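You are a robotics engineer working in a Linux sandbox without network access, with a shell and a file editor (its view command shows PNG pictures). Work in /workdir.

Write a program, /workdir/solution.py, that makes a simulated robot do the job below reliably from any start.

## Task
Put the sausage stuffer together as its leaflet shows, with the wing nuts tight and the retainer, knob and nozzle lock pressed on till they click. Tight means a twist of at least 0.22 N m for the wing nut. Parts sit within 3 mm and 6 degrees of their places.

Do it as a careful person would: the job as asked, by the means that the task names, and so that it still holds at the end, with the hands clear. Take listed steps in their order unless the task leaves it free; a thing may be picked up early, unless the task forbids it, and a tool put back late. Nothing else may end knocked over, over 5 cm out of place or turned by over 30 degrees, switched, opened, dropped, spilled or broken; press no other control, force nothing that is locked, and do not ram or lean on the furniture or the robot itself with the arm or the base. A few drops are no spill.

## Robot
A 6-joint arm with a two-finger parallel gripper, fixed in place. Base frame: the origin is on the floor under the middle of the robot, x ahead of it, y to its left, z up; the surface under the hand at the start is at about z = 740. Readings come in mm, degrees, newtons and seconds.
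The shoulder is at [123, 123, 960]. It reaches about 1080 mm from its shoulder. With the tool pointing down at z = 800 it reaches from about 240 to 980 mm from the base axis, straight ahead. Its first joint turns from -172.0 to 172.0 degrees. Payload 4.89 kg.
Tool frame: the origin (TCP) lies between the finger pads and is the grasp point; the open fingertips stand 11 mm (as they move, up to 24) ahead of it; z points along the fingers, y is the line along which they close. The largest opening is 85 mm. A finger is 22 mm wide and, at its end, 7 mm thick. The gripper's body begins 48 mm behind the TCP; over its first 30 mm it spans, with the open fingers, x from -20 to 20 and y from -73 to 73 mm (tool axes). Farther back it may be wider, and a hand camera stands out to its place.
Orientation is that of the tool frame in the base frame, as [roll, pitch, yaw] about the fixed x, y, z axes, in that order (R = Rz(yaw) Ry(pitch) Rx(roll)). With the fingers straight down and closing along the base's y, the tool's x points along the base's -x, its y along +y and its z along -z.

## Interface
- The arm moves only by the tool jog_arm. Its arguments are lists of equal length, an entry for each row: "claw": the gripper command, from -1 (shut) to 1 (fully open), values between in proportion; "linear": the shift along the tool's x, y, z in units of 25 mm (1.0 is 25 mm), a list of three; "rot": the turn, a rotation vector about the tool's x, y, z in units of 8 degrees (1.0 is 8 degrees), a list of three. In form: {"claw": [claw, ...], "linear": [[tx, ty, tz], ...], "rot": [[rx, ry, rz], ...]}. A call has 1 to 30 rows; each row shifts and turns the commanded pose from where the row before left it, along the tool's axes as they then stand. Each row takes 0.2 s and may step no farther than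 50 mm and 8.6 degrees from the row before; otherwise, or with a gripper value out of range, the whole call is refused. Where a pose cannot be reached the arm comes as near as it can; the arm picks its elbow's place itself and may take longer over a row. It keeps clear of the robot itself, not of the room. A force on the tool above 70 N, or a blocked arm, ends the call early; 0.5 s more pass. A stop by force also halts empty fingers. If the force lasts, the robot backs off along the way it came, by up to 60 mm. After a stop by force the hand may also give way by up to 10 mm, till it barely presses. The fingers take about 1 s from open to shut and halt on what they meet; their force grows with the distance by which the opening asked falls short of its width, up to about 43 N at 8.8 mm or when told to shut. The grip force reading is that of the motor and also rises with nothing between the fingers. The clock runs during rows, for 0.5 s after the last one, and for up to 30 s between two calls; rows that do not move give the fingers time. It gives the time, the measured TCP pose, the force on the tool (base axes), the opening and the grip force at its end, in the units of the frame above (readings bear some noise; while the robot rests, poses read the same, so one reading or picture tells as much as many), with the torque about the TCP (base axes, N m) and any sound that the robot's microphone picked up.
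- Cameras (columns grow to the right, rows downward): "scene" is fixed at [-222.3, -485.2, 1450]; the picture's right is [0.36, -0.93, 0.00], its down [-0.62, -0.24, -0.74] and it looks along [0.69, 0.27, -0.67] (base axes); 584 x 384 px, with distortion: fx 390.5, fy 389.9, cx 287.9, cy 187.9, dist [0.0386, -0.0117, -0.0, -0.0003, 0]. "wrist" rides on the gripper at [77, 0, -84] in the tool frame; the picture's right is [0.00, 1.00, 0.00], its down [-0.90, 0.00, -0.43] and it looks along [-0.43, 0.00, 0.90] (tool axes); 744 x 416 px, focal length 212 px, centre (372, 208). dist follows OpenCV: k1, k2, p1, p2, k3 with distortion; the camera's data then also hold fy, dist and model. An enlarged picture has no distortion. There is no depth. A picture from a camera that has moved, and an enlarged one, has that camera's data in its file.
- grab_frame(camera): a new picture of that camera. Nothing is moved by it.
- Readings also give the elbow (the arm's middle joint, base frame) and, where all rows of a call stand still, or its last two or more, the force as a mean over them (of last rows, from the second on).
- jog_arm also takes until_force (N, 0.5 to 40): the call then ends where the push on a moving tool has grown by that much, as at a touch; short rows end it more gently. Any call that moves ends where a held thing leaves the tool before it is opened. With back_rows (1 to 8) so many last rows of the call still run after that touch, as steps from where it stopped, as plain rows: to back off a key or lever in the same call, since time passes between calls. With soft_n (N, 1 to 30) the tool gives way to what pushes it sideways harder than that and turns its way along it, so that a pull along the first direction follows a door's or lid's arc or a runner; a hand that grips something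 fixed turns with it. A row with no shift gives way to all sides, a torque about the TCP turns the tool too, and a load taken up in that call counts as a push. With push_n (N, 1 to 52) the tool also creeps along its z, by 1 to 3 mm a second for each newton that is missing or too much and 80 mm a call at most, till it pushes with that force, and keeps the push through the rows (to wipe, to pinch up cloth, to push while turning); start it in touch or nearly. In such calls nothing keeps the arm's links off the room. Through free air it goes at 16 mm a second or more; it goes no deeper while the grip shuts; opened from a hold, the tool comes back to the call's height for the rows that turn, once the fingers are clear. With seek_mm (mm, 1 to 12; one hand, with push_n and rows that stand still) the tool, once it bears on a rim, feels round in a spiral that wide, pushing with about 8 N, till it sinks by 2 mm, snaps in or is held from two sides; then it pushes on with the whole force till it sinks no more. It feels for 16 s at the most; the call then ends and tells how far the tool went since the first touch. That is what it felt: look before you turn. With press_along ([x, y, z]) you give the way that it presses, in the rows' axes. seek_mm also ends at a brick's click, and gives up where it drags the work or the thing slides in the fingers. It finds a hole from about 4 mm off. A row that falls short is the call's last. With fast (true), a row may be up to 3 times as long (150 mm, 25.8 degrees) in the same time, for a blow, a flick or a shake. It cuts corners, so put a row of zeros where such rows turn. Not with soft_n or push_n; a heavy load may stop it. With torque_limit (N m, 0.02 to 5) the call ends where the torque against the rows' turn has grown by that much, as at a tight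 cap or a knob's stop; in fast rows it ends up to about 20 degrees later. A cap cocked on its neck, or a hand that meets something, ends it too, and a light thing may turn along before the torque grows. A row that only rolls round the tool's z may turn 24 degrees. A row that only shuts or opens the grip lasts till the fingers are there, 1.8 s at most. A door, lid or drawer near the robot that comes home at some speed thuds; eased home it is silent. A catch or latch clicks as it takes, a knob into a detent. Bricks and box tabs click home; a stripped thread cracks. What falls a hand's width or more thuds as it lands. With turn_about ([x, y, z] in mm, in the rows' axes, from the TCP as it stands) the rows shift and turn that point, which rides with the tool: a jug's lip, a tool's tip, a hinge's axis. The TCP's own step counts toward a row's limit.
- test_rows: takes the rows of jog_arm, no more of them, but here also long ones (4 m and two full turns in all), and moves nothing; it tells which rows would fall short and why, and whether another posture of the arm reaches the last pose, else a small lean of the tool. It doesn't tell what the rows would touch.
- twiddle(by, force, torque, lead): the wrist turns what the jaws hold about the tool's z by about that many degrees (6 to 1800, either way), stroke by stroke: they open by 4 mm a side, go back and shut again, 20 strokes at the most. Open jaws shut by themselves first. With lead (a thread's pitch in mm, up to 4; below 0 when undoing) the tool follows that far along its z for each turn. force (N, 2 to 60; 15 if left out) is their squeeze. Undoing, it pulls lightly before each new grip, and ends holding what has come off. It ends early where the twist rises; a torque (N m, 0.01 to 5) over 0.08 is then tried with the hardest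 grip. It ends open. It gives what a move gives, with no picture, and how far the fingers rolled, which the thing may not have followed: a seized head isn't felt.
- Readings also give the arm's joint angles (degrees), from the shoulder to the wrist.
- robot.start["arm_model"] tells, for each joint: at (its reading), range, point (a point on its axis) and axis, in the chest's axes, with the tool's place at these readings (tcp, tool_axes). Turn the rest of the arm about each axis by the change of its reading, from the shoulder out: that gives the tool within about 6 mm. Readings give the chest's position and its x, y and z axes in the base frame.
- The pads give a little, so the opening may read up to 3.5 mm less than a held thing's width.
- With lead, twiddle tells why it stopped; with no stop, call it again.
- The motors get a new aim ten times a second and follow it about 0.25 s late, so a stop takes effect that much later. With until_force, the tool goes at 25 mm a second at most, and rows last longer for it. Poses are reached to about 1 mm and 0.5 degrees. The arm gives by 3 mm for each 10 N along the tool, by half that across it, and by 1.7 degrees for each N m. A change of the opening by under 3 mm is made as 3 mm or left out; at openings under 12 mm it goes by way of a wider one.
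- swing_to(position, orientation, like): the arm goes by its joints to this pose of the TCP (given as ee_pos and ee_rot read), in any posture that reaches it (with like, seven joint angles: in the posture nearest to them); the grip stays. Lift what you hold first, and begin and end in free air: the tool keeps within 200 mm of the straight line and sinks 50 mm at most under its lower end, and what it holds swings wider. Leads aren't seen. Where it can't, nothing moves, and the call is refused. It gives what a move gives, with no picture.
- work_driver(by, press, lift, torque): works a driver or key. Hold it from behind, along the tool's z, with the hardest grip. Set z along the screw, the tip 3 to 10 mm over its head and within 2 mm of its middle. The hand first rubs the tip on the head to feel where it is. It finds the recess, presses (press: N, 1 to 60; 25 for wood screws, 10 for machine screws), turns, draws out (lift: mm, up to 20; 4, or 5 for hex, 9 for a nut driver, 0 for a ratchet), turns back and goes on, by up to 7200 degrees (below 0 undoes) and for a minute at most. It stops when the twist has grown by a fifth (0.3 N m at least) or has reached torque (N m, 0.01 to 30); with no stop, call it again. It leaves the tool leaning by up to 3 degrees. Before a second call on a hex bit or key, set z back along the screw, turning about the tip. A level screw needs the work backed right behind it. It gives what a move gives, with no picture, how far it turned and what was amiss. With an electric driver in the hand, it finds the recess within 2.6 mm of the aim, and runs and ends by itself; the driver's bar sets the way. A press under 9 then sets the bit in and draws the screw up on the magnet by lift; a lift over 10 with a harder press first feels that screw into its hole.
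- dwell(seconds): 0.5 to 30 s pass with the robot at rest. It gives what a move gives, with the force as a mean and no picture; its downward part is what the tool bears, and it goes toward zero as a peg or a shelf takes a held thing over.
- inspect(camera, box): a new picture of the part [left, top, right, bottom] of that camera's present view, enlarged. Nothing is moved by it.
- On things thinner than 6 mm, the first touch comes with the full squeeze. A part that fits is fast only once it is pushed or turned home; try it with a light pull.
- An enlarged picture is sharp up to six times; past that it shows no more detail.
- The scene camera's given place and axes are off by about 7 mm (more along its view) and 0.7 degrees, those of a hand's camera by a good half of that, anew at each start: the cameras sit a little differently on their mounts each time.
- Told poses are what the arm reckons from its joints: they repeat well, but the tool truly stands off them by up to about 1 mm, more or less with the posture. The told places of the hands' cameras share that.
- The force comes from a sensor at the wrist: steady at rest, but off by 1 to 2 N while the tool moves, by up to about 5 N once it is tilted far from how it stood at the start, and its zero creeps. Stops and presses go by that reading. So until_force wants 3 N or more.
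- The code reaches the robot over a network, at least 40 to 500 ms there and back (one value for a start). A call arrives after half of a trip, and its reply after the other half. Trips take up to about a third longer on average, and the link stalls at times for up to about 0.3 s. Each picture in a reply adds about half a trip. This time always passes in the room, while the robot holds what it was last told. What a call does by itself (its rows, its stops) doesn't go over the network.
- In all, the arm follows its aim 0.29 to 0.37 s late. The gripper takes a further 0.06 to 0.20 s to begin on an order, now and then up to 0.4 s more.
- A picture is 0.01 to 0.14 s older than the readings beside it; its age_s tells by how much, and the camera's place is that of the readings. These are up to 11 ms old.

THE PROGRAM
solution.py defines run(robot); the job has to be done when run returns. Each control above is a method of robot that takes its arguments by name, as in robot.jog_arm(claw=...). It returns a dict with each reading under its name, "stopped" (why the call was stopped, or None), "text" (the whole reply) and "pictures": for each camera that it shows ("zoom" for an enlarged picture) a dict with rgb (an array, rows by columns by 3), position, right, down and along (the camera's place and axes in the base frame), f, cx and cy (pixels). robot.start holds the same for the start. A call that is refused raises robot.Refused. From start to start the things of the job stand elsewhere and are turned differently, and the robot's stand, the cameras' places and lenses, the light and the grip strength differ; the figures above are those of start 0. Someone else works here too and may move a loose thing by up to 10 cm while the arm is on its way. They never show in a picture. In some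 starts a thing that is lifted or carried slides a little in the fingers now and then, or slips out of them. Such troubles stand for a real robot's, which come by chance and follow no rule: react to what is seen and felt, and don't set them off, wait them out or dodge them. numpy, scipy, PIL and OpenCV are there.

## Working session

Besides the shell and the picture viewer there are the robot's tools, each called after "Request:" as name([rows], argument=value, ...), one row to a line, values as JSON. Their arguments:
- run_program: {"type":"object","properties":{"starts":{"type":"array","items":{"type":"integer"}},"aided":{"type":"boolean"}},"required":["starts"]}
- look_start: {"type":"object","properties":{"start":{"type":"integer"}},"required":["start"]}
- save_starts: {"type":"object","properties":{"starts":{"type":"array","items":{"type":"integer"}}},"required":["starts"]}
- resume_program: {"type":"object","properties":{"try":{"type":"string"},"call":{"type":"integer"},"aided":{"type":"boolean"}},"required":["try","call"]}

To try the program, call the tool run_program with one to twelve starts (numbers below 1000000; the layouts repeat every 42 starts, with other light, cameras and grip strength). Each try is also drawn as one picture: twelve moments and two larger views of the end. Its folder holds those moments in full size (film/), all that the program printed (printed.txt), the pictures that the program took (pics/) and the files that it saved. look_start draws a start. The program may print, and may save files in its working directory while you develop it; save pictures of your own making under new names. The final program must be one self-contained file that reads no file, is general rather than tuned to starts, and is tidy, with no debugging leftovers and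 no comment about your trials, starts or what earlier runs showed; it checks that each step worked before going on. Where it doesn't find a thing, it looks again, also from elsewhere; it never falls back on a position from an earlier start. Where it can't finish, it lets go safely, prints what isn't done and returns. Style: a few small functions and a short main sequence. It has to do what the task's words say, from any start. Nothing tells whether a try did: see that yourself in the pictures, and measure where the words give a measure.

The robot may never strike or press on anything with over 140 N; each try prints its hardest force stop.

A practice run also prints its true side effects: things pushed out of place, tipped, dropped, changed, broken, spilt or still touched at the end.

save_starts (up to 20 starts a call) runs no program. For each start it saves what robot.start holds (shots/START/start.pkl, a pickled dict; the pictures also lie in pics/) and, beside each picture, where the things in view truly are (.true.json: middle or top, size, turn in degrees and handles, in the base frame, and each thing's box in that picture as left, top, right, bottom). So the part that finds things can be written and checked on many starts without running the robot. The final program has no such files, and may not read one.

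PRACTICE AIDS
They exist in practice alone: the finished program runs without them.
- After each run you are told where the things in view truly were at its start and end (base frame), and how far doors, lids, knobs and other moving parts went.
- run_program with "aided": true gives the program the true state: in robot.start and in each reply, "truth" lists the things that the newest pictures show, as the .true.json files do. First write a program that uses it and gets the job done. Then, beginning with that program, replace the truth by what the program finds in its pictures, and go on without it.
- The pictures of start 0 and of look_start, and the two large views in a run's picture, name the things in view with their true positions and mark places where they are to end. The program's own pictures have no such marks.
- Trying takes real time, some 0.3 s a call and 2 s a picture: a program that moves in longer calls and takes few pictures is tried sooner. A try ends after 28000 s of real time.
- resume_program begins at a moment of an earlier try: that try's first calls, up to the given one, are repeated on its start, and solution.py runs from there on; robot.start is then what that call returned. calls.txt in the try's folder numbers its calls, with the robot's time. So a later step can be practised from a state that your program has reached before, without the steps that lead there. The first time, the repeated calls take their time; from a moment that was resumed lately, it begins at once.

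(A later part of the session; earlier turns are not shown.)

```bash
cd /workdir/dev; cat src/a_geometry.py src/b_models.py
```

```text
"""Assembles the sausage stuffer in the order of its leaflet.

Lengths are in mm and angles in degrees; a pose is a 4 x 4 matrix in the robot's base frame.
"""
import copy
import functools
import itertools

import cv2
import numpy as np
from scipy.spatial.transform import Rotation

X, Y, Z = np.eye(3)
RANDOM = np.random.default_rng(0)
TABLE_TOP, MAT_TOP, PLATE_TOP = 740.0, 750.0, 755.3


class Trouble(Exception):
    """A step did not go as planned."""


# ---------------------------------------------------------------- poses

def turn(vector):
    """Rotation matrix of a rotation vector."""
    return cv2.Rodrigues(np.radians(np.asarray(vector, float)))[0]


def twist(matrix):
    """Rotation vector of a rotation matrix."""
    return Rotation.from_matrix(matrix[:3, :3]).as_rotvec(degrees=True)


def frame(origin=(0, 0, 0), axes=None):
    pose = np.eye(4)
    pose[:3, 3] = origin
    if axes is not None:
        pose[:3, :3] = axes
    return pose


def spin(angle, axis=Z):
    return frame(axes=turn(angle * axis))


def inverse(pose):
    return frame(-pose[:3, :3].T @ pose[:3, 3], pose[:3, :3].T)


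def carry(pose, points):
    return np.asarray(points, float) @ pose[:3, :3].T + pose[:3, 3]


def raised(pose, height):
    return frame(height * Z) @ pose


def levelled(pose, height):
    """The pose set upright at this height."""
    return frame([*pose[:2, 3], height], turn(heading(pose[:3, 0]) * Z))


def norm(vectors):
    return np.linalg.norm(vectors, axis=-1)


def unit(vectors):
    return vectors / (norm(vectors)[..., None] + 1e-12)


def heading(vector):
    return np.degrees(np.arctan2(vector[1], vector[0]))


def tween(poses, step):
    """The poses with others between them, no more than `step` mm or half as many degrees apart."""
    dense = [poses[0]]
    for a, b in zip(poses, poses[1:]):
        shift, rotation = b[:3, 3] - a[:3, 3], twist(inverse(a) @ b)
        shares = np.linspace(0, 1, int(max(norm(shift), 2 * norm(rotation)) / step) + 2)[1:]
        dense += [frame(a[:3, 3] + share * shift, a[:3, :3] @ turn(share * rotation)) for share in shares]
    return dense


def lattice(*ranges):
    """All points with a coordinate from each range."""
    return np.array(list(itertools.product(*ranges)), float)


def angle_between(a, b):
    return np.degrees(np.arccos(np.clip(unit(a) @ unit(b), -1, 1)))


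# ---------------------------------------------------------------- solids
# An edge sample is a row (point, tangent, radius); with a radius it stands for the outline of a rod.

def line_samples(a, b, radius, step):
    a, b = np.array(a, float), np.array(b, float)
    count = max(1, round(norm(b - a) / step))
    points = a + np.outer((np.arange(count) + 0.5) / count, b - a)
    sides = (radius, -radius) if radius else (0,)
    return np.vstack([np.c_[points, np.tile([*unit(b - a), r], (count, 1))] for r in sides])


def circle_samples(centre, radius, step):
    count = max(8, round(2 * np.pi * radius / step))
    angle = (np.arange(count) + 0.5) * 2 * np.pi / count
    c, s, zero = np.cos(angle), np.sin(angle), np.zeros(count)
    return np.c_[np.asarray(centre) + radius * np.c_[c, s, zero], -s, c, zero, zero]


class Tube:
    """An upright cylinder, with a bore and with bevels (width, height) round its top and foot if given."""

    def __init__(self, radius, bottom, top, bore=0, at=(0, 0), bevel=(0, 0), foot=(0, 0)):
        self.radius, self.bottom, self.top = radius, bottom, top
        self.bore, self.at, self.bevel, self.foot = bore, at, bevel, foot

    def distance(self, points):
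        r, z = np.hypot(points[..., 0] - self.at[0], points[..., 1] - self.at[1]), points[..., 2]
        a = np.maximum(r - self.radius, self.bore - r) if self.bore else r - self.radius
        b = np.maximum(self.bottom - z, z - self.top)
        gap = np.hypot(np.maximum(a, 0), np.maximum(b, 0)) + np.minimum(np.maximum(a, b), 0)
        for (width, height), beyond in ((self.bevel, z - self.top), (self.foot, self.bottom - z)):
            if width:
                gap = np.maximum(gap, ((r - self.radius + width) * height + beyond * width) / np.hypot(width, height))
        return gap

    def edges(self, step):
        low, high = self.bottom + self.foot[1], self.top - self.bevel[1]
        rings = {(self.radius, low), (self.radius, high), (self.radius - self.foot[0], self.bottom),
                 (self.radius - self.bevel[0], self.top), (self.bore, self.bottom), (self.bore, self.top)}
        sides = line_samples([*self.at, low], [*self.at, high], self.radius, step)
        return np.vstack([sides] + [circle_samples([*self.at, z], r, step) for r, z in sorted(rings) if r])


class Block:
    """A box over three ranges, its edges rounded by `soft`."""

    def __init__(self, xs, ys, zs, soft=0):
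        low, high = np.sort([xs, ys, zs]).T
        self.centre, self.half, self.soft = (low + high) / 2, (high - low) / 2 - soft, soft

    def distance(self, points):
        q = np.abs(points - self.centre) - self.half
        return norm(np.maximum(q, 0)) + np.minimum(q.max(-1), 0) - self.soft

    def edges(self, step):
        lines = []
        for axis, signs in itertools.product(range(3), itertools.product((-1, 1), repeat=2)):
            ends = [self.centre + self.half * np.insert(signs, axis, end) for end in (-1, 1)]
            lines.append(line_samples(*ends, self.soft, step))
        return np.vstack(lines)


class Shape:
    """A union of solids; `marks` are further level circles (centre, radius) that show on it."""

    def __init__(self, *solids, marks=(), step=1.5):
        self.solids = solids
        samples = np.vstack([s.edges(step) for s in solids])
        samples = np.vstack([samples[~self.seams(samples)]] + [circle_samples(*m, step) for m in marks])
        self.points, self.tangents, self.radii = samples[:, :3], samples[:, 3:6], samples[:, 6]
        self.skin = np.vstack([self.outline(eye)[0] for eye in 1e4 * np.array([X + Z, Y + Z])])
        low, high = self.skin.min(0), self.skin.max(0)
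        self.centre, self.reach = (low + high) / 2, norm(high - low) / 2
        scatter = RANDOM.uniform(low, high, (2000, 3))
        self.core = scatter[self.distance(scatter) < -0.5][:100]

    def distance(self, points):
        return np.min([s.distance(points) for s in self.solids], axis=0)

    def squashed(self, factor):
        """This shape, made narrower along y."""
        other, scale = copy.copy(self), np.array([1, factor, 1])
        other.points, other.tangents, other.core = self.points * scale, unit(self.tangents * scale), self.core * scale
        other.distance = lambda points: self.distance(points / scale)
        return other

    def seams(self, samples):
        """Which edge samples lie buried, or where one solid runs smoothly into the next."""
        across = unit(np.cross(samples[:, 3:6], (0.31, 0.53, 0.79)))
        probes = [np.cos(a) * across + np.sin(a) * np.cross(samples[:, 3:6], across) for a in np.arange(32) * np.pi / 16]
        inside = (self.distance(samples[:, :3] + 0.3 * np.array(probes)) < 0).mean(0)
        return (samples[:, 6] == 0) & ((np.abs(inside - 0.5) < 0.07) | (inside > 0.9))

    def outline(self, eye, pick=slice(None)):
        """Points and tangents of the edges as they lie for a viewer at `eye`."""
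        points, tangents, radii = self.points[pick], self.tangents[pick], self.radii[pick, None]
        toward = eye - points
        toward -= tangents * (toward * tangents).sum(-1, keepdims=True)
        far = norm(toward)[..., None] + 1e-9
        sine = np.clip(radii / far, -1, 1)
        aside = sine * toward + np.sqrt(1 - sine ** 2) * np.cross(tangents, toward)
        return points + radii * aside / far, tangents

    def hides(self, points, eye):
        """Which of the points this shape hides from `eye`."""
        rays, depth = unit(eye - points), np.full(len(points), 0.7)
        nearest = ((self.centre - points) * rays).sum(1)
        end = np.minimum(norm(eye - points), nearest + self.reach)
        hidden = np.zeros(len(points), bool)
        live = np.flatnonzero(norm(points + rays * nearest[:, None] - self.centre) < self.reach + 1)
        while len(live):
            gap = self.distance(points[live] + rays[live] * depth[live, None])
            hidden[live] = gap < -0.1
            depth[live] += np.maximum(gap, 0) + 0.8 + 0.02 * depth[live]
            live = live[~hidden[live] & (depth[live] < end[live])]
        return hidden

    @functools.cache
    def facing(self, direction):
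        """Indices of some edge samples that show from far off in this direction."""
        eye = self.centre + 400 * unit(np.array(direction, float))
        points, tangents = self.outline(eye)
        keep = np.flatnonzero(np.abs(tangents @ unit(eye - self.centre)) < 0.9)
        keep = RANDOM.permutation(keep)[:400]
        return keep[~self.hides(points[keep], eye)][:70]


# ---------------------------------------------------------------- the kit
# The base's frame lies on its plate between the posts: x to the right, y to the back, z up.

SIDES = (1, -1)
POST_X, PEG_X, PEG_Y = 62, 82, -73
BASE = Shape(Block((-110, 110), (-105, 55), (-12.5, 0), 3),
             *[Tube(6.4, 0, 156.3, at=(s * POST_X, 0), bevel=(0.5, 0.5)) for s in SIDES],
             *[Tube(3.9, 156.3, 184.5, at=(s * POST_X, 0), bevel=(0.8, 0.8)) for s in SIDES],
             Tube(6.55, 0, 20.5, at=(-PEG_X, PEG_Y), bevel=(1.2, 1.2)),
             Tube(3.45, 0, 20.5, at=(PEG_X, PEG_Y), bevel=(1.2, 1.2)), step=3)
MAT = Shape(Block((-130, 130), (-165, 165), (-10, 0), 1), Block((-130, 130), (159, 165), (-10, 15), 1), step=6)
RAILS = Shape(*[Block((x - 9.5, x + 9.5), (-146, -84), (0, 8)) for x in (-86, 0)], step=50)
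STANDS = Shape(*[Tube(8, 0, 8, at=(x, -126)) for x in (-91, -21)], Block((69, 101), (-112, -103), (0, 13)), step=50)
TABLE = Shape(Block((-900, 900), (-255, 600), (-60, 0)), step=1000)
LEAFLET = Shape(Block((-225, 225), (-10, 20), (-10, 305)), step=500)
LEAFLET_POSE = frame((0, 128, -15), turn(-25 * X))


class Pinch:
    """Two opposite faces of a part, `width` apart, from `low` to `high` along its axis.

    The line between the faces lies square to one of the `headings` and passes through `at`.
    """

    def __init__(self, width, low, high, headings=(0,), at=(0, 0)):
        self.width, self.low, self.high, self.headings, self.at = width, low, high, headings, at


class Kind:
    """A kind of part, its origin in the middle of its underside.

    `symmetry` is the turn about z that leaves it the same (0 for a round part), `tilts` are the turns about x
    at which it commonly rests, and a `soft` part squashes in the fingers.
    """

    def __init__(self, name, paint, shape, pinches, symmetry=0, tilts=(0,), count=1, soft=False):
        self.name, self.paint, self.shape, self.pinches = name, paint, shape, pinches
        self.symmetry, self.tilts, self.count, self.soft = symmetry, tilts, count, soft

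    def variants(self, pose):
        """The poses at which the part would look the same."""
        if not self.symmetry:
            pose = pose @ spin(heading(pose[2, :2]))
        return [pose @ spin(angle) for angle in range(0, 360, self.symmetry or 15)]


def nozzle(name, radius, length, tilts):
    shape = Shape(Tube(15, 0, 3, radius - 2.1), Tube(radius, 3, length, radius - 2.1))
    return Kind(name, "grey", shape, [Pinch(2 * radius, 3, length)], tilts=tilts)


CUP = Kind("outlet cup", "grey", Shape(
    Tube(29.3, 0, 32), Tube(29.3, 32, 48, 26.8), Block((-18.7, 18.7), (-49.5, -20), (0, 31.5)),
    *[Block((s * 16, s * 18.7), (-58, -49.5), (0, 31.5)) for s in SIDES],
    *[Block((s * 11, s * 18.7), (-58, -54.5), (0, 31.5)) for s in SIDES],
    Tube(3, 31.5, 43, at=(0, -42), bevel=(0.7, 0.7)), marks=[((0, 0, 32), 10.9)]),
    [Pinch(58.6, 0, 48, range(0, 360, 15))], symmetry=360)
GASKET = Kind("gasket", "red", Shape(Tube(26, 0, 5, 17)), [Pinch(52, 0, 5)], soft=True)
PLUNGER = Kind("plunger", "grey", Shape(Tube(23, 0, 8), Tube(14, 8, 12.3), Tube(6, 12.3, 178, bevel=(1.3, 1.3))),
               [Pinch(12, 13, 176)])
SEAL = Kind("piston seal", "blue", Shape(Tube(23, 0, 6, 14.5)), [Pinch(46, 0, 6)], soft=True)
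RETAINER = Kind("retainer disc", "grey", Shape(Tube(22, 0, 11, 6.2, bevel=(1.7, 1.7), foot=(1.7, 1.7))),
                [Pinch(44, 1.7, 9.3)], tilts=(0, 24))
BARREL = Kind("barrel", "mirror", Shape(Tube(26, 0, 120, 24)), [Pinch(52, 0, 120)])
HEAD = Kind("cross head", "red", Shape(Block((-78, 78), (-24, 24), (0, 12)), marks=[
    ((0, 0, 12), 10.1), *[((s * POST_X, 0, 12), 4.6) for s in SIDES]]), [Pinch(48, 0, 12)], symmetry=180)
BUSH = Kind("guide bush", "yellow", Shape(Tube(9.55, 0, 10, 6.6), Tube(15, 10, 21, 6.6)), [Pinch(30, 10, 21)],
            tilts=range(0, 181, 30))
WASHER = Kind("washer", "grey", Shape(Tube(12, 0, 3, 4.7), step=1), [Pinch(24, 0, 3)], count=2)
NUT = Kind("wing nut", "grey", Shape(Tube(8.5, 0, 11.5, 4.2), *[
    Block((s * 6, s * 19), (-2.5, 2.5), (4, 21), 1.5) for s in SIDES], step=1),
    [Pinch(38, 5, 20, (66, 78, 90, 102, 114))], symmetry=180, tilts=(0, 90), count=2)
KNOB = Kind("palm knob", "grey", Shape(Tube(12.75, 0, 19), Tube(21, 19, 37, bevel=(7, 6))), [Pinch(42, 19, 31)],
            tilts=(0, 65, 90))
STEEL = nozzle("steel nozzle", 8.3, 75, (85, 100))
LOCK = Kind("nozzle lock", "yellow", Shape(Block((-19, 19), (-16, 9), (0, 16)), marks=[((0, 0, 16), 3.3)]),
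            [Pinch(38, 0, 16, (90, 270), at=(0, -3.5))], symmetry=360)
WIDE = nozzle("wide nozzle", 9.5, 85, (0, 94))
THIN = nozzle("thin nozzle", 6.2, 65, (0, 98))
KINDS = (CUP, GASKET, PLUNGER, SEAL, RETAINER, BARREL, HEAD, BUSH, WASHER, NUT, KNOB, STEEL, LOCK, WIDE, THIN)


# ---------------------------------------------------------------- the gripper, in the tool's frame

CAMERA_MOUNT = frame((77, 0, -84.2), turn(90 * Z) @ turn(-25.5 * X))


def fingertip(gap):
    """How far the fingertips stand ahead of the TCP at this opening."""
    return np.sqrt(57.15 ** 2 - (gap / 2 - 5.2) ** 2) - 32.7


def finger_shape(gap):
    """The fingers as they block the hand camera's view."""
    tip, inner = fingertip(gap), gap / 2
    pads = [Block((-12, 12), (s * (inner - 0.5), s * (inner + 8)), (tip - 38, tip + 1)) for s in SIDES]
    backs = [Block((-9, 9), (s * (inner + 6), s * (inner + 15)), (tip - 40, tip - 5)) for s in SIDES]
    links = [Block((-18, 18), (s * inner, s * 75), (-90, tip - 36)) for s in SIDES]
    return Shape(*pads, *backs, *links, Block((-21, 21), (-45, 45), (-90, -46)), step=50)


def balls(xs, ys, zs, radius):
    centres = lattice(xs, ys, zs)
    return np.c_[centres, np.full(len(centres), radius)]


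@functools.cache
def hand_balls(gap):
    """Balls (centre, radius) that fill the hand at this opening, with some room to spare round its body."""
    tip, inner = fingertip(gap), gap / 2
    knuckle, joint = np.array([inner + 7.5, tip - 43.5]), np.array([inner + 25.5, tip - 50.5])
    bars = np.vstack([np.linspace(knuckle, (13, -88), 4), np.linspace(joint, (55 + gap / 12, -65 - 0.28 * gap), 4)])
    half = np.vstack([
        balls((-7.5, -2.5, 2.5, 7.5), [inner + 3.5], tip - np.linspace(3.5, 34, 6), 3.5),
        balls((-9.5, -3, 3, 9.5), (inner + 1.5, inner + 5.5), [tip - 1.5], 1.5),
        balls((-3.5, 3.5), [inner + 9.5], tip - np.linspace(10.5, 34, 4), 4.5),
        *[balls((-11, 0, 11), [y], [z], 9.5) for y, z in bars],
        balls((-10, 10), [7], [-57], 12), balls([0], [20], [-80], 26), balls([-45], [7], (-92, -105, -118), 15),
        balls([82], [8], (-99, -104), 20), balls([52], [0], [-119], 14), balls([0], [0], range(-125, -240, -25), 42)])
    return np.vstack([half, half * [1, -1, 1, 1]])
```

```bash
cd /workdir/dev; cat src/c_arm.py src/d_vision.py src/e_setup.py
```

```text
# ---------------------------------------------------------------- the arm

class Chain:
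    """Kinematics of the arm in its elbow-up posture, with the lengths taken from the arm model."""

    def __init__(self, start):
        model = start["arm_model"]
        points = np.array(model["point"]) + start["chest position"]
        side = np.array(model["axis"][1])
        flat = points - np.outer(points @ side, side)
        self.root, self.offset = points[0], (points[5] - points[0]) @ side
        self.upper, self.fore = norm(flat[3] - flat[1]), norm(flat[4] - flat[3])
        wrist = points[5] + np.array(model["axis"][5]) * ((points[6] - points[5]) @ model["axis"][5])
        self.link = norm(wrist - points[5])
        self.tool = norm(np.add(model["tcp"], start["chest position"]) - wrist)
        self.limits = np.delete(np.array(model["range"], float), 2, axis=0)

    def joints(self, pose):
        """Joint angles that reach the pose, or None."""
        x_axis, z_axis = pose[:3, 0], pose[:3, 2]
        wrist = pose[:3, 3] - self.tool * z_axis - self.root
        square = wrist[0] ** 2 + wrist[1] ** 2 - self.offset ** 2
        if square < 100 ** 2:
            return None
        base = heading(wrist) - heading([np.sqrt(square), self.offset])
        out, side = turn(base * Z).T[:2]
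        link = unit(np.cross(z_axis, side))
        ahead, up = np.sqrt(square) - self.link * link @ out, wrist[2] - self.link * link[2]
        cosine = (ahead ** 2 + up ** 2 - self.upper ** 2 - self.fore ** 2) / (2 * self.upper * self.fore)
        if abs(cosine) > 1:
            return None
        bend = np.arccos(cosine)
        shoulder = heading([up, ahead]) - heading([self.upper + self.fore * cosine, self.fore * np.sin(bend)])
        elbow = np.degrees(bend)
        return np.array([base, shoulder, elbow, shoulder + elbow - heading([link @ out, -link[2]]),
                         90 + heading([z_axis @ np.cross(side, link), -z_axis @ side]),
                         heading([-link @ x_axis, -np.cross(z_axis, link) @ x_axis])])

    def links(self, joints):
        """The tool's pose, and the places of the shoulder, the elbow and the three wrist joints."""
        base, shoulder, elbow, pitch, yaw, roll = joints
        axes = turn(base * Z)
        elbow_at = self.root + axes @ turn(shoulder * Y) @ (self.upper * Z)
        first = elbow_at + axes @ turn((shoulder + elbow) * Y) @ (self.fore * Z)
        second = first + self.offset * axes[:, 1]
        axes = axes @ turn((shoulder + elbow - pitch) * Y)
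        third = second + self.link * axes[:, 0]
        axes = axes @ turn((90 - yaw) * X) @ turn(180 * Y) @ turn(roll * Z)
        return frame(third + self.tool * axes[:, 2], axes), np.array([self.root, elbow_at, first, second, third])


class Arm:
    """Moves the tool through poses. `aim` is the pose last commanded, and `load` the part held at `hold`."""

    def __init__(self, robot):
        self.robot, self.chain, self.claw = robot, Chain(robot.start), 1.0
        self.load = self.hold = None
        self.note(robot.start)
        self.aim = self.pose

    def note(self, reading):
        self.reading, self.gap = reading, reading["finger_gap"]
        self.pose = frame(reading["ee_pos"], Rotation.from_euler("xyz", reading["ee_rot"], degrees=True).as_matrix())
        self.joints = np.delete(reading["joint angles"], 2)
        if self.load:
            self.load.pose = self.pose @ self.hold
        return reading

    @staticmethod
    def steps(start, poses, stride, swing=8.0):
        """Rows (shift, turn) that lead straight from pose to pose."""
        rows = []
        for end in poses:
            shift, rotation = end[:3, 3] - start[:3, 3], twist(inverse(start) @ end)
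            count = int(np.ceil(max(norm(shift) / stride, norm(rotation) / swing, 0.1)))
            rows += [((start[:3, :3] @ turn(rotation * i / count)).T @ shift / count, rotation / count)
                     for i in range(count)]
            start = end
        return rows

    def arguments(self, rows):
        return dict(claw=[self.claw] * len(rows), linear=[(shift / 25).tolist() for shift, _ in rows],
                    rot=[(rotation / 8).tolist() for _, rotation in rows])

    def follow(self, poses, stride=48.0, pause=0, **options):
        """Go through the poses, then stand for `pause` rows. Returns the last reading."""
        rows = self.steps(self.aim, poses, stride) + [(0 * Z, 0 * Z)] * pause
        for first in range(0, len(rows), 30):
            self.note(self.robot.jog_arm(**self.arguments(rows[first:first + 30]), **options))
            if self.reading["stopped"]:
                break
        self.aim = poses[-1] if poses else self.aim
        miss = inverse(self.aim) @ self.pose
        if self.reading["stopped"] or norm(miss[:3, 3]) > 3 or norm(twist(miss)) > 1.5:
            self.aim = self.pose
        return self.reading

    def shift(self, offset, **options):
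        """Move by the offset from where the tool really is."""
        self.aim = frame(self.pose[:3, 3], self.aim[:3, :3])
        return self.follow([frame(offset) @ self.aim], **options)

    def settle(self, place, point=0 * Z):
        """Bring a point that rides with the tool as near to the place as the arm's small steps allow."""
        for tolerance in (0.3, 0.4, 0.5, 0.6):
            miss = place - carry(self.pose, point)
            if norm(miss * [1, 1, 0.7]) > tolerance:
                self.shift(miss, pause=2)

    def can_follow(self, poses):
        """Whether the robot itself sees no bar to going through the poses."""
        keep = np.unique(np.linspace(0, len(poses) - 1, min(len(poses), 30)).round().astype(int))
        rows = self.steps(self.aim, [poses[i] for i in keep], 1e4, 360)
        return "would fall short" not in self.robot.test_rows(**self.arguments(rows))

    def sweep(self, start, end):
        """Poses on the way from start to end with all joints turning evenly."""
        a, b = self.chain.joints(start), self.chain.joints(end)
        count = int(np.ceil(max(norm(end[:3, 3] - start[:3, 3]) / 40, np.abs(b - a).max() / 7, 1)))
        while True:
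            poses = [self.chain.links(a + (b - a) * (i + 1) / count)[0] for i in range(count)]
            if len(self.steps(start, poses, 48)) == count:
                return poses
            count += 1

    def open_to(self, gap):
        self.claw = float(np.clip(gap / 42.6 - 1, -1, 1))
        return self.follow([], pause=1)


# ---------------------------------------------------------------- pictures

class View:
    """One picture, the pose of its camera, and what stands in the way of that camera.

    Masks and coarse matching work on a copy that is shrunk to suit things at `distance`.
    """

    def __init__(self, picture, tool=None, mount=None, blockers=(), distance=1e4):
        self.rgb, self.blockers, self.tool = picture["rgb"], list(blockers), tool
        self.shrink = min(1.0, 1.8 * distance / picture["f"])
        self.image = cv2.GaussianBlur(self.rgb.astype("f4"), (0, 0), 0.8)
        self.f, self.centre = picture["f"], np.array([picture["cx"], picture["cy"]]) - 0.5
        self.size = np.array(self.rgb.shape[1::-1])
        axes = Rotation.from_matrix(np.array([picture["right"], picture["down"], picture["along"]]).T).as_matrix()
        self.pose, self.station = frame(picture["position"], axes), tuple(np.round(picture["position"]))
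        if tool is not None:
            # The camera's axes are told more finely than the tool's.
            self.tool = frame(tool[:3, 3], axes @ CAMERA_MOUNT[:3, :3].T)
            self.pose = self.tool @ mount

    def small(self):
        shrunk = cv2.resize(self.rgb.astype("f4"), None, fx=self.shrink, fy=self.shrink, interpolation=cv2.INTER_AREA)
        return cv2.GaussianBlur(shrunk, (0, 0), 0.8)

    def paints(self):
        """A mask for each colour of the kit."""
        red, green, blue = np.log(np.moveaxis(self.small, 2, 0) + 4)
        greenness, warmth = green - (red + blue) / 2, red - blue
        masks = {"red": (warmth > 0.45) & (greenness < -0.1), "yellow": (warmth > 0.45) & (greenness > 0.1),
                 "blue": warmth < -0.5, "grey": (np.abs(warmth) < 0.45) & (np.abs(greenness - 0.02) < 0.11)}
        return {paint: mask.astype("u1") for paint, mask in masks.items()} | {"mirror": np.ones(red.shape, "u1")}

    def grain(self):
        """The way the edges run near each pixel, as vectors of twice their angle, up to 1 long."""
        level = np.log(self.small + 20)
        dx, dy = (cv2.Sobel(level, cv2.CV_32F, k, 1 - k) / 8 for k in (1, 0))
        field = np.dstack([(dx * dx - dy * dy).mean(2), (2 * dx * dy).mean(2)])
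        field = cv2.GaussianBlur(field / (norm(field)[..., None] + 0.015 ** 2), (0, 0), 1.6)
        return field / np.maximum(norm(field)[..., None], 0.6)

    def busy(self):
        """A mask of the pixels near sharp edges; shadows are too soft to count."""
        level = np.log(self.small + 20)
        return cv2.dilate((norm(level - cv2.GaussianBlur(level, (0, 0), 2)) > 0.065).astype("u1"), np.ones((7, 7), "u1"))

    def pixels(self, local):
        return self.f * local[..., :2] / np.maximum(local[..., 2:], 1e-3) + self.centre

    def locate(self, points):
        return self.pixels(carry(inverse(self.pose), points))

    def frames(self, pixels, margin=3):
        return ((pixels > margin) & (pixels < self.size - 1 - margin)).all(-1)

    def on_level(self, pixels, height):
        """Where the pixels' rays meet a level plane."""
        flat = (np.asarray(pixels, float) - self.centre) / self.f
        rays = np.concatenate([flat, np.ones_like(flat[..., :1])], -1) @ self.pose[:3, :3].T
        return self.pose[:3, 3] + rays * (height - self.pose[2, 3]) / np.minimum(rays[..., 2:], -1e-3)

    def sample(self, pixels):
        return cv2.remap(self.image, pixels.astype("f4"), None, cv2.INTER_LINEAR, borderMode=cv2.BORDER_REPLICATE)

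    def values(self, mask, points):
        """The mask's values at those of the points that lie in the picture, and 0 at the others."""
        return cv2.remap(mask, (self.shrink * self.locate(points))[None].clip(-9, 9e3).astype("f4"), None, cv2.INTER_NEAREST)[0]

    def gather(self, field, local, pivot, changes):
        """A field's values at points in the camera's frame, after each small shift and turn about `pivot`."""
        axes = self.pose[:3, None, :3]
        motions = np.vstack([np.broadcast_to(axes, (3, *local.shape)), np.radians(np.cross(axes, local - pivot))])
        rates = (motions[..., :2] - motions[..., 2:] * local[:, :2] / local[:, 2:]) * self.f / local[:, 2:]
        pixels = changes.astype("f4") @ rates.reshape(6, -1).astype("f4") + self.pixels(local).ravel().astype("f4")
        pixels *= self.shrink
        return cv2.remap(field, pixels.reshape(len(changes), -1, 2), None, cv2.INTER_NEAREST).reshape(len(changes), -1)

    def match(self, shape, pose, changes, paint=None):
        """How well the shape fits the picture's edges and colours after each of the changes (up to 1)."""
        into, toward = inverse(self.pose) @ pose, unit(carry(inverse(pose), self.pose[:3, 3]) - shape.centre)
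        local, _, normals = self.project(shape, pose, shape.facing(tuple(np.round(4 * toward))))
        doubled = np.c_[normals[:, 0] ** 2 - normals[:, 1] ** 2, 2 * normals[:, 0] * normals[:, 1]].astype("f4")
        pivot = carry(into, shape.centre)
        score = self.gather(self.grain, local, pivot, changes) @ doubled.ravel() / len(local)
        if paint:
            score *= np.minimum(1, 0.3 + self.gather(self.paints[paint], carry(into, shape.core[:24]), pivot, changes).mean(1))
        return score

    def discount(self, shape, pose, filled=True):
        """Take the edges of a thing that is known already out of the busy mask."""
        for solid in shape.solids:
            pixels = self.shrink * self.locate(carry(pose, solid.edges(6)[:, :3]))
            hull = cv2.convexHull(pixels.clip(-1e4, 1e4).astype("i4"))
            cv2.polylines(self.busy, [hull], True, 0, 19)
            if filled:
                cv2.fillConvexPoly(self.busy, hull, 0)

    def visible(self, shape, pose):
        """Indices of the shape's edge samples that this view would show."""
        eye = carry(inverse(pose), self.pose[:3, 3])
        points, tangents = shape.outline(eye)
        crosswise = np.abs((unit(eye - points) * tangents).sum(1)) < 0.95
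        keep = np.flatnonzero(crosswise & self.frames(self.locate(carry(pose, points))))
        keep = keep[~shape.hides(points[keep], eye)]
        for other, place in self.blockers:
            into = inverse(place) @ pose
            keep = keep[~other.hides(carry(into, points[keep]), carry(into, eye))]
        return keep

    def project(self, shape, pose, pick):
        """Edge samples in the camera's frame, their pixels, and their normals in the picture."""
        into = inverse(self.pose) @ pose
        points, tangents = shape.outline(inverse(into)[:3, 3], pick)
        local, tangents = carry(into, points), tangents @ into[:3, :3].T
        along = unit(tangents[:, :2] - local[:, :2] * tangents[:, 2:] / local[:, 2:])
        return local, self.pixels(local), along[:, ::-1] * [-1, 1]

    def search(self, pixels, normals, reach):
        """Offset along each normal to the likeliest edge within about `reach` pixels, and its strength (0 to 1)."""
        steps = np.arange(-np.ceil(reach) - 2, np.ceil(reach) + 3)
        lines = pixels[:, None] + steps[:, None] * normals[:, None]
        along = normals[:, None, ::-1] * [-1, 1]
        profile = sum(self.sample(lines + k * along) for k in (-1.5, 0, 1.5)) / 3
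        slope = norm(profile[:, 2:] - profile[:, :-2]) / 2
        before, peak, after = slope[:, :-2], slope[:, 1:-1], slope[:, 2:]
        strength = peak ** 2 / (peak + 1.5 + 0.02 * norm(profile[:, 2:-2])) ** 2 * ((peak >= before) & (peak > after))
        offset = steps[2:-2] + np.clip(0.5 * (after - before) / np.maximum(2 * peak - before - after, 1e-6), -1, 1)
        best = np.arange(len(pixels)), (strength * np.exp(-(offset / reach) ** 2)).argmax(1)
        return offset[best], strength[best]


def equations(view, shape, pose, local, normals, offsets):
    """How small shifts and turns of the shape and of the camera, each in its own frame, move edges by `offsets`."""
    pull = view.f / local[:, 2:] * np.c_[normals, -(normals * local[:, :2]).sum(1) / local[:, 2]]
    into = inverse(pose) @ view.pose
    own, lever = pull @ into[:3, :3].T, carry(into, local) - shape.centre
    return np.c_[own, np.radians(np.cross(lever, own)), -pull, -np.radians(np.cross(local, pull)), offsets]


def edge_equations(view, shape, pose, pick, reach):
    """Weighted equations that take the picked edge samples to the edges found within `reach` pixels."""
    local, pixels, normals = view.project(shape, pose, pick)
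    offsets, strength = view.search(pixels, normals, reach)
    weights = np.sqrt(strength / (1 + (2.5 * offsets / reach) ** 2))
    return equations(view, shape, pose, local, normals, offsets) * weights[:, None]


def shift_equations(view, shape, pose):
    """Equations that take the shape to where this view alone shows it, up to 16 mm away."""
    shifts = lattice(range(-16, 17), range(-16, 17), range(-9, 10, 3)) @ view.pose[:3, :3].T
    seen = fit(shape, best_match(shape, [pose], np.hstack([shifts, 0 * shifts]), [view])[1], [view], (2, 1))
    pick = view.visible(shape, pose)
    local, pixels, normals = view.project(shape, pose, pick)
    return equations(view, shape, pose, local, normals, ((view.project(shape, seen, pick)[1] - pixels) * normals).sum(1))


def nudged(pose, change, centre=0 * Z):
    """The pose shifted and turned (about `centre`) in its own frame."""
    return pose @ frame(centre + change[:3], turn(change[3:6])) @ frame(-centre)


def solve(rows, drift, spread):
    """Least-squares change, held by a prior of width `spread` from which the estimate is `drift` away."""
    a, b, stiffness = rows[:, :len(spread)], rows[:, -1], 1 / np.square(spread)
    return np.linalg.solve(a.T @ a + np.diag(stiffness), a.T @ b - stiffness * drift)


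def fit(shape, pose, views, reaches=(3, 2, 1, 0.6, 0.4), spread=(3, 3, 3, 8, 8, 8)):
    """Bring the shape's edges onto those in the pictures; `reaches` are the search widths in mm."""
    drift = np.zeros(6)
    for reach in reaches:
        picks = [(view, view.visible(shape, pose)) for view in views]
        for _ in range(2):
            rows = [edge_equations(view, shape, pose, pick, max(1.5, reach * view.f / norm(view.pose[:3, 3] - pose[:3, 3])))
                    for view, pick in picks if len(pick)]
            if not rows:
                return pose
            change = solve(np.vstack(rows), drift, spread)
            pose, drift = nudged(pose, change, shape.centre), drift + change
    return pose


def agreement(shape, pose, views):
    """The share (0 to 1) of the shape's visible edges that the pictures bear out."""
    marks = [np.zeros(20)]
    for view in views:
        pick = view.visible(shape, pose)
        if len(pick):
            local, pixels, normals = view.project(shape, pose, pick)
            reach = max(1.2, 0.5 * view.f / local[:, 2].mean())
            offset, strength = view.search(pixels, normals, reach)
            marks.append(np.minimum(strength / 0.4, 1) * (np.abs(offset) < reach))
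    return np.concatenate(marks).mean()


def best_match(shape, poses, changes, views, paint=None):
    """The best score and pose that come of making one of the changes (in the base frame) to one of the poses."""
    scores = np.array([sum(view.match(shape, pose, changes, paint) for view in views) for pose in poses]) / len(views)
    which, how = np.unravel_index(scores.argmax(), scores.shape)
    back = poses[which][:3, :3].T
    return scores.max(), nudged(poses[which], np.r_[back @ changes[how, :3], back @ changes[how, 3:]], shape.centre)


def shake(shape, pose, views, paint, spread):
    """Improve a rough pose by ever smaller random changes."""
    for scale in (1, 0.8, 0.6, 0.45, 0.3, 0.2):
        changes = np.vstack([np.zeros(6), RANDOM.normal(size=(1500, 6)) * spread * scale])
        pose = best_match(shape, [pose], changes, views, paint)[1]
    return pose


# ---------------------------------------------------------------- looking

def tool_axes(toward, tilt=0.0):
    """Fingers down with the camera facing the heading `toward`, then swung that way by `tilt`."""
    return turn(toward * Z) @ turn((180 - tilt) * Y)


def viewpoint(target, toward, pitch, distance, tilt=None):
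    """Tool pose whose camera sees the target along the heading `toward`, `pitch` away from straight down."""
    axes = tool_axes(toward, pitch - 15 if tilt is None else tilt)
    return frame(target - distance * tool_axes(toward, pitch)[:, 2] - axes @ CAMERA_MOUNT[:3, 3], axes)


class Eye:
    """The hand camera."""

    def __init__(self, arm):
        self.arm, self.mount = arm, CAMERA_MOUNT
        picture = arm.robot.grab_frame(camera="wrist")["pictures"]["wrist"]
        self.f, self.size = picture["f"], np.array(picture["rgb"].shape[1::-1])

    def shoot(self, target, radius, blockers=()):
        """A picture that is enlarged to hold a ball of this radius round the target."""
        local = carry(inverse(self.arm.pose @ self.mount), target)
        zoom = np.clip(self.size[1] / 2 / (self.f * radius * norm(local) / local[2] ** 2), 1.05, 6)
        half = self.size / 2 / zoom
        middle = np.clip(self.size / 2 + self.f * local[:2] / local[2], half, self.size - half)
        reply = self.arm.robot.inspect(camera="wrist", box=np.r_[middle - half, middle + half].tolist())
        self.last = reply  #dev
        blockers = [(finger_shape(self.arm.gap), self.arm.pose), *blockers]
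        return View(reply["pictures"]["zoom"], self.arm.pose, self.mount, blockers, norm(local))

    def calibrate(self, base, views):
        """Find the base's pose and the camera's seat on the hand together. Returns the base's pose."""
        drift, spread = np.zeros(12), (20, 20, 2, 0.02, 0.02, 10, 10, 10, 10, 1, 1, 1)
        for reach in (None, 4, 3, 2, 2, 1.5, 1.5, 1.5):
            rows = [edge_equations(view, BASE, base, view.visible(BASE, base), reach) if reach else
                    shift_equations(view, BASE, base) for view in views]
            change = solve(np.vstack(rows), drift, spread)
            base, self.mount, drift = nudged(base, change, BASE.centre), nudged(self.mount, change[6:]), drift + change
            for view in views:
                view.pose = view.tool @ self.mount
        return base


def red_plate(view):
    """Rough pose of the base from the largest red patch of its size, or None."""
    red, green, blue = np.moveaxis(view.image + 4, 2, 0)
    mask = ((red > 1.65 * green) & (red > 1.65 * blue) & (green < 1.35 * blue)).astype("u1")
    mask = cv2.morphologyEx(mask, cv2.MORPH_CLOSE, np.ones((7, 7), "u1"))
    mask = cv2.morphologyEx(mask, cv2.MORPH_OPEN, np.ones((9, 9), "u1"))
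    outlines = cv2.findContours(mask, cv2.RETR_EXTERNAL, cv2.CHAIN_APPROX_NONE)[0]
    for outline in sorted(outlines, key=cv2.contourArea, reverse=True):
        corners = cv2.boxPoints(cv2.minAreaRect(view.on_level(outline[:, 0], PLATE_TOP - 3)[:, :2].astype("f4")))
        short, long = sorted([corners[1] - corners[0], corners[2] - corners[1]], key=norm)
        if 130 < norm(short) < 200 and 195 < norm(long) < 270:
            middle = corners.mean(0)
            back = heading(short * np.sign(short @ middle))
            return frame([*middle, PLATE_TOP], turn((back - 90) * Z)) @ frame(25 * Y)
    return None
```

```bash
cd /workdir/dev; cat src/f_find.py src/g_world.py src/h_grasp.py
```

```text
# ---------------------------------------------------------------- finding parts

class Part:
    def __init__(self, kind, pose, score=1.0):
        self.kind, self.shape, self.pose, self.score = kind, kind.shape, pose, score

    @property
    def centre(self):
        return carry(self.pose, self.shape.centre)

    def overlaps(self, shape, pose):
        return (shape.distance(carry(inverse(pose) @ self.pose, self.shape.core)) < 0.5).mean() > 0.1


def resting_axes(kind, effort):
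    """The ways in which the kind may rest: upright, commonly (effort 1), or at all (effort 2)."""
    step = min(24, np.degrees(5 / kind.shape.reach))
    for tilt in ([0], kind.tilts, range(0, 181, 30 if kind.symmetry else 15))[effort]:
        upright = tilt % 180 == 0
        for roll in range(0, kind.symmetry, 30) if effort == 2 and kind.symmetry and not upright else [0]:
            for yaw in np.arange(0, (kind.symmetry or 1) if upright else 360, step):
                yield turn(yaw * Z) @ turn(tilt * X) @ turn(roll * Z)


def best_views(views, point):
    """From each place of the camera, the view that has the point nearest to its middle."""
    chosen = {}
    for view in sorted(views, key=lambda view: np.abs(view.locate(point) / view.size - 0.5).max()):
        if view.frames(view.locate(point), 10):
            chosen.setdefault(view.station, view)
    return list(chosen.values())


def likeness(kind, pose, views):
    """How well the pictures bear out a part of this kind at this pose, in outline and colour (0 to 1)."""
    painted = [0.0]
    for view in views:
        core = carry(pose, kind.shape.core)
        painted += list(view.values(view.paints[kind.paint], core)[view.frames(view.locate(core))])
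    return agreement(kind.shape, pose, views) * min(1, 0.3 + np.mean(painted))


def spots(views, area, paint):
    """Places in the area, well apart, where most of the camera's places show sharp edges by that paint."""
    seen, busy = {}, {}
    for view in views:
        mask = view.busy & cv2.dilate(view.paints[paint], np.ones((7, 7), "u1"))
        seen[view.station] = seen.get(view.station, 0) | view.frames(view.locate(area))
        busy[view.station] = busy.get(view.station, 0) | view.values(mask, area)
    live, found = area[sum(busy.values()) > np.maximum(0.6 * sum(seen.values()), 1)], []
    while len(live):
        near = np.abs(live[:, None] - live).max(2) < 19
        most = near.sum(1).argmax()
        if near[most].sum() < 6:
            break
        found.append(live[most])
        live = live[~near[most]]
    return found


def proposals(kind, places, views, effort):
    """Rough poses of the kind, the best first and at most one near each place."""
    shape, found = kind.shape, []
    changes = lattice(*[np.linspace(-24, 24, 21)] * 2, (-5, 0, 5, 10), [0], [0], [0])
    poses = [frame(axes=axes) @ frame(-shape.centre) for axes in resting_axes(kind, effort)]
    poses = [raised(pose, TABLE_TOP + 5 - carry(pose, shape.skin)[:, 2].min()) for pose in poses]
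    for place in places:
        near = best_views(views, place + carry(poses[0], shape.centre) * Z - place * Z)
        if len(near) > 1:
            found.append(best_match(shape, [frame(place * [1, 1, 0]) @ pose for pose in poses], changes, near, kind.paint))
    return [pose for score, pose in sorted(found, key=lambda entry: -entry[0]) if score > 0.2]


def refined(kind, pose, views, tries=3):
    """The part that fits the views best near a rough pose."""
    shape, tilt, parts = kind.shape, min(12, 300 / kind.shape.reach), []
    for attempt in range(tries + 1):
        start = shake(shape, pose, views, kind.paint, (2, 2, 3, tilt, tilt, tilt)) if attempt else pose
        fitted = fit(shape, start, views, (2, 1.2, 0.6), (3, 3, 3, 5, 5, 5))
        parts.append(Part(kind, fitted, likeness(kind, fitted, views)))
        if parts[-1].score > 0.8:
            break
    return max(parts, key=lambda part: part.score)


def identify(world, area, views):
    """Add to the world those of its missing parts that the views show in the area."""
    for view in views:
        for shape, pose in world.things() + view.blockers:
            view.discount(shape, pose, filled=shape not in (MAT, TABLE))
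    for effort, enough in enumerate((0.68, 0.62, 0.5)):
        kinds = [kind for kind in world.missing() if effort != 1 or kind.tilts != (0,)]
        places = {paint: spots(views, area, paint) for paint in {kind.paint for kind in kinds}}
        found = [refined(kind, pose, best_views(views, carry(pose, kind.shape.centre)))
                 for kind in kinds for pose in proposals(kind, places[kind.paint], views, effort)[:2 * kind.count + effort]]
        for part in sorted(found, key=lambda part: -part.score):
            if part.score > enough and part.kind in world.missing() and not any(part.overlaps(other.shape, other.pose) for other in world.parts):
                world.parts.append(part)
                LOG('  found', effort, part.kind.name, round(part.score, 2), carry(inverse(world.base), part.centre).round(), round(angle_between(part.pose[:3, 2], Z)))  #dev
                for view in views:
                    view.discount(part.shape, part.pose)


# ---------------------------------------------------------------- keeping clear

class World:
    """What is known to stand on the table."""

    def __init__(self):
        self.base, self.mats, self.fixtures, self.parts, self.fitted = None, {}, [], [], []

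    def stand_base(self, base):
        self.base = base
        self.fixtures = [(BASE, base), (LEAFLET, base @ LEAFLET_POSE), (TABLE, raised(base, TABLE_TOP - PLATE_TOP))]

    def loose(self, kind=None):
        return [part for part in self.parts if part not in self.fitted and kind in (None, part.kind)]

    def missing(self):
        return [kind for kind in KINDS if sum(part.kind is kind for part in self.parts) < kind.count]

    def things(self, ignore=()):
        return self.fixtures + [(part.shape, part.pose) for part in self.parts if part not in ignore]

    def room(self, poses, spheres, ignore=(), limit=15.0):
        """For each pose, the least distance (up to `limit`) between the things and balls that ride with it."""
        poses = np.asarray(poses)
        centres = spheres[:, :3] @ poses[:, :3, :3].transpose(0, 2, 1) + poses[:, None, :3, 3]
        return self.gaps(centres, spheres[:, 3], ignore, limit).min(1)

    def gaps(self, centres, radii, ignore=(), limit=15.0):
        gaps, radii = np.full(centres.shape[:-1], float(limit)), np.broadcast_to(radii, centres.shape[:-1])
        for shape, pose in self.things(ignore):
            offsets = centres - carry(pose, shape.centre)
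            near = np.einsum("...i,...i", offsets, offsets) < (shape.reach + radii + limit) ** 2
            if near.any():
                gaps[near] = np.minimum(gaps[near], shape.distance(carry(inverse(pose), centres[near])) - radii[near])
        return gaps


class Pilot:
    """Takes the hand from place to place without touching anything."""

    def __init__(self, arm, world):
        self.arm, self.chain, self.world = arm, arm.chain, world

    def posture(self, pose):
        """Joint angles for the pose if they are well inside their ranges and keep the wrist clear, else None."""
        joints = self.chain.joints(pose)
        if joints is None or joints[2] < 14 or not 25 < joints[4] < 155:
            return None
        if (joints < self.chain.limits[:, 0] + 4).any() or (joints > self.chain.limits[:, 1] - 4).any():
            return None
        places = self.chain.links(joints)[1][1:]
        centres = np.vstack([np.linspace(a, b, 5) for a, b in zip(places, places[1:])])
        return joints if self.world.gaps(centres, 62).min() > 10 else None

    def within_reach(self, pose):
        """The pose, drawn towards the robot as far as it takes to reach it."""
        inward = unit((self.chain.root - pose[:3, 3]) * [1, 1, 0])
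        for distance in range(0, 400, 10):
            joints = self.chain.joints(frame(distance * inward) @ pose)
            if joints is not None and joints[2] > 16:
                return frame(distance * inward) @ pose
        raise Trouble("a place is out of reach")

    def room(self, poses, limit=15.0):
        """The room round the hand and its load at each of the poses."""
        spheres, load = hand_balls(round(self.arm.gap)), self.arm.load
        if load:
            points = np.vstack([load.shape.skin[::5], np.linspace(0, 2 * load.shape.centre[2] * Z, 12)])
            spheres = np.vstack([spheres, np.c_[carry(self.arm.hold, points), np.ones(len(points))]])
        return self.world.room(poses, spheres, [load], limit)

    def above(self, pose):
        """The lowest pose straight over this one from which the hand is free to move sideways."""
        heights = np.arange(0, 320, 4)
        tight = heights[self.room([raised(pose, height) for height in heights]) < 13]
        return raised(pose, max(tight, default=-4) + 4)

    def route(self, start, end):
        """The lowest clear way from start to end: up, across and down. None if there is none."""
        for level in min(start[2, 3], end[2, 3]) + np.arange(0, 400, 25):
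            a, b = (self.within_reach(raised(pose, max(0, level - pose[2, 3]))) for pose in (start, end))
            path = [a, *self.arm.sweep(a, b), end]
            if self.room(tween([start, *path], 8)).min() > 10:
                return path
        return None

    def travel(self, end):
        """Rise clear, go to the pose, which lies in free air, and come to rest there. Returns whether there was a way."""
        start = self.above(self.arm.aim)
        path = self.route(start, end) if self.posture(end) is not None else None
        if path is None or not self.arm.can_follow([start, *path]):
            return False
        if self.arm.follow([start, *path], pause=3)["stopped"]:
            raise Trouble(f"the arm was stopped on its way: {self.arm.reading['stopped']}")
        return True


# ---------------------------------------------------------------- choosing a grip

SLACK = 10


@functools.cache
def grips(kind):
    """Ways to hold the kind: the tool's poses in the part's frame, the widths, the costs and the levers of gravity."""
    found = []
    for pinch in kind.pinches:
        tip, length = fingertip(pinch.width), pinch.high - pinch.low
        line = np.outer(np.linspace(pinch.low, pinch.high, 60), Z)
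        heights = np.linspace(pinch.low, pinch.high, 7 if length < 50 else 15)[1:]
        for swing, height, offset, depth in itertools.product(range(-174, 181, 6), heights, (-7, 0, 7), (3, 7, 12)):
            axes = tool_axes(0, swing)
            grip = frame(height * Z - axes @ (offset, 0, tip - depth), axes)
            across, _, along = carry(inverse(grip), line).T
            touch = line[(np.abs(across) < 10) & (tip - 36 < along) & (along < tip), 2]
            cost = 12 / (length * len(touch) / len(line)) + abs(offset) / 20
            lever = abs(touch.mean() - kind.shape.core[:, 2].mean())
            found += [(frame([*pinch.at, 0]) @ spin(angle) @ grip, pinch.width, cost, lever) for angle in pinch.headings]
    return [np.array(column) for column in zip(*found)]


def awkwardness(tools, steepest=70):
    """The cost of tool poses that are tilted, or that have one finger higher than the other."""
    tilt, lean = np.degrees(np.arccos(np.clip(-tools[..., 2, 2], -1, 1))), np.degrees(np.arcsin(tools[..., 2, 1].clip(-1, 1)))
    return np.where((tilt < steepest) & (np.abs(lean) < 25), (tilt / 45) ** 2 + (lean / 8) ** 2, np.inf)


class Plan:
    """Take a part with the tool at `pick`, where it is `width` wide, and bring it to `goal`."""

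    def __init__(self, cost, width, start, pick, goal):
        self.cost, self.width, self.start, self.pick, self.goal = cost, width, start, pick, goal


def easiest(pilot, part, tools, width, rise):
    """The cost and index of the best of these tool poses, each to be reached from `rise` above it."""
    opened, closed = hand_balls(round(width + SLACK)), hand_balls(round(width))
    costs = awkwardness(tools)
    live = np.flatnonzero(costs < np.inf)
    if len(live):
        room = pilot.world.room(tools[live], np.vstack([opened, closed]), [part], 4)
        costs[live] += np.where(room > 0.4, 1.5 / np.maximum(room, 0.4) - 1.5 / 4, np.inf)
    costs += np.array([norm(twist(inverse(pilot.arm.aim) @ tool)) if cost < np.inf else 0 for tool, cost in zip(tools, costs)]) / 600
    best = np.inf, None
    for index in np.argsort(costs):
        if costs[index] >= best[0]:
            break
        way = [raised(tools[index], height) for height in np.arange(10, rise + 15, 10)]
        room = pilot.world.room(way, opened, [part], 10).min()
        if room > 1 and all(pilot.posture(pose) is not None for pose in (tools[index], way[-1])):
            best = min(best, (costs[index] + 8 / room - 8 / 10, index), key=lambda entry: entry[0])
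    return best


def plan_grip(pilot, part, goals, rise, steepest=70):
    """The best plan that takes the part to one of the goals, lowering it by `rise` at the end. None if there is none."""
    poses, widths, costs, levers = grips(part.kind)
    starts, goals = np.array(part.kind.variants(part.pose)), np.array(goals)
    costs = costs + levers * max(norm(starts[0, :2, 2]), norm(goals[0, :2, 2])) / 25
    bounds = costs + awkwardness(starts[:, None] @ poses).min(0) + awkwardness(goals[:, None] @ poses, steepest).min(0)
    plans = []
    for index in np.argsort(bounds):
        if bounds[index] >= min([plan.cost for plan in plans], default=np.inf) or len(plans) == 30:
            break
        grip, width = poses[index], widths[index]
        spheres = hand_balls(round(width + 2))
        if (part.shape.distance(carry(grip, spheres[:, :3])) < spheres[:, 3]).any():
            continue
        place_cost, place = easiest(pilot, part, goals @ grip, width, rise)
        if place is not None:
            pick_cost, pick = easiest(pilot, part, starts @ grip, width, 50)
            if pick is not None:
                plans.append(Plan(costs[index] + pick_cost + place_cost, width, starts[pick], starts[pick] @ grip, goals[place]))
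    return min(plans, key=lambda plan: plan.cost, default=None)
```

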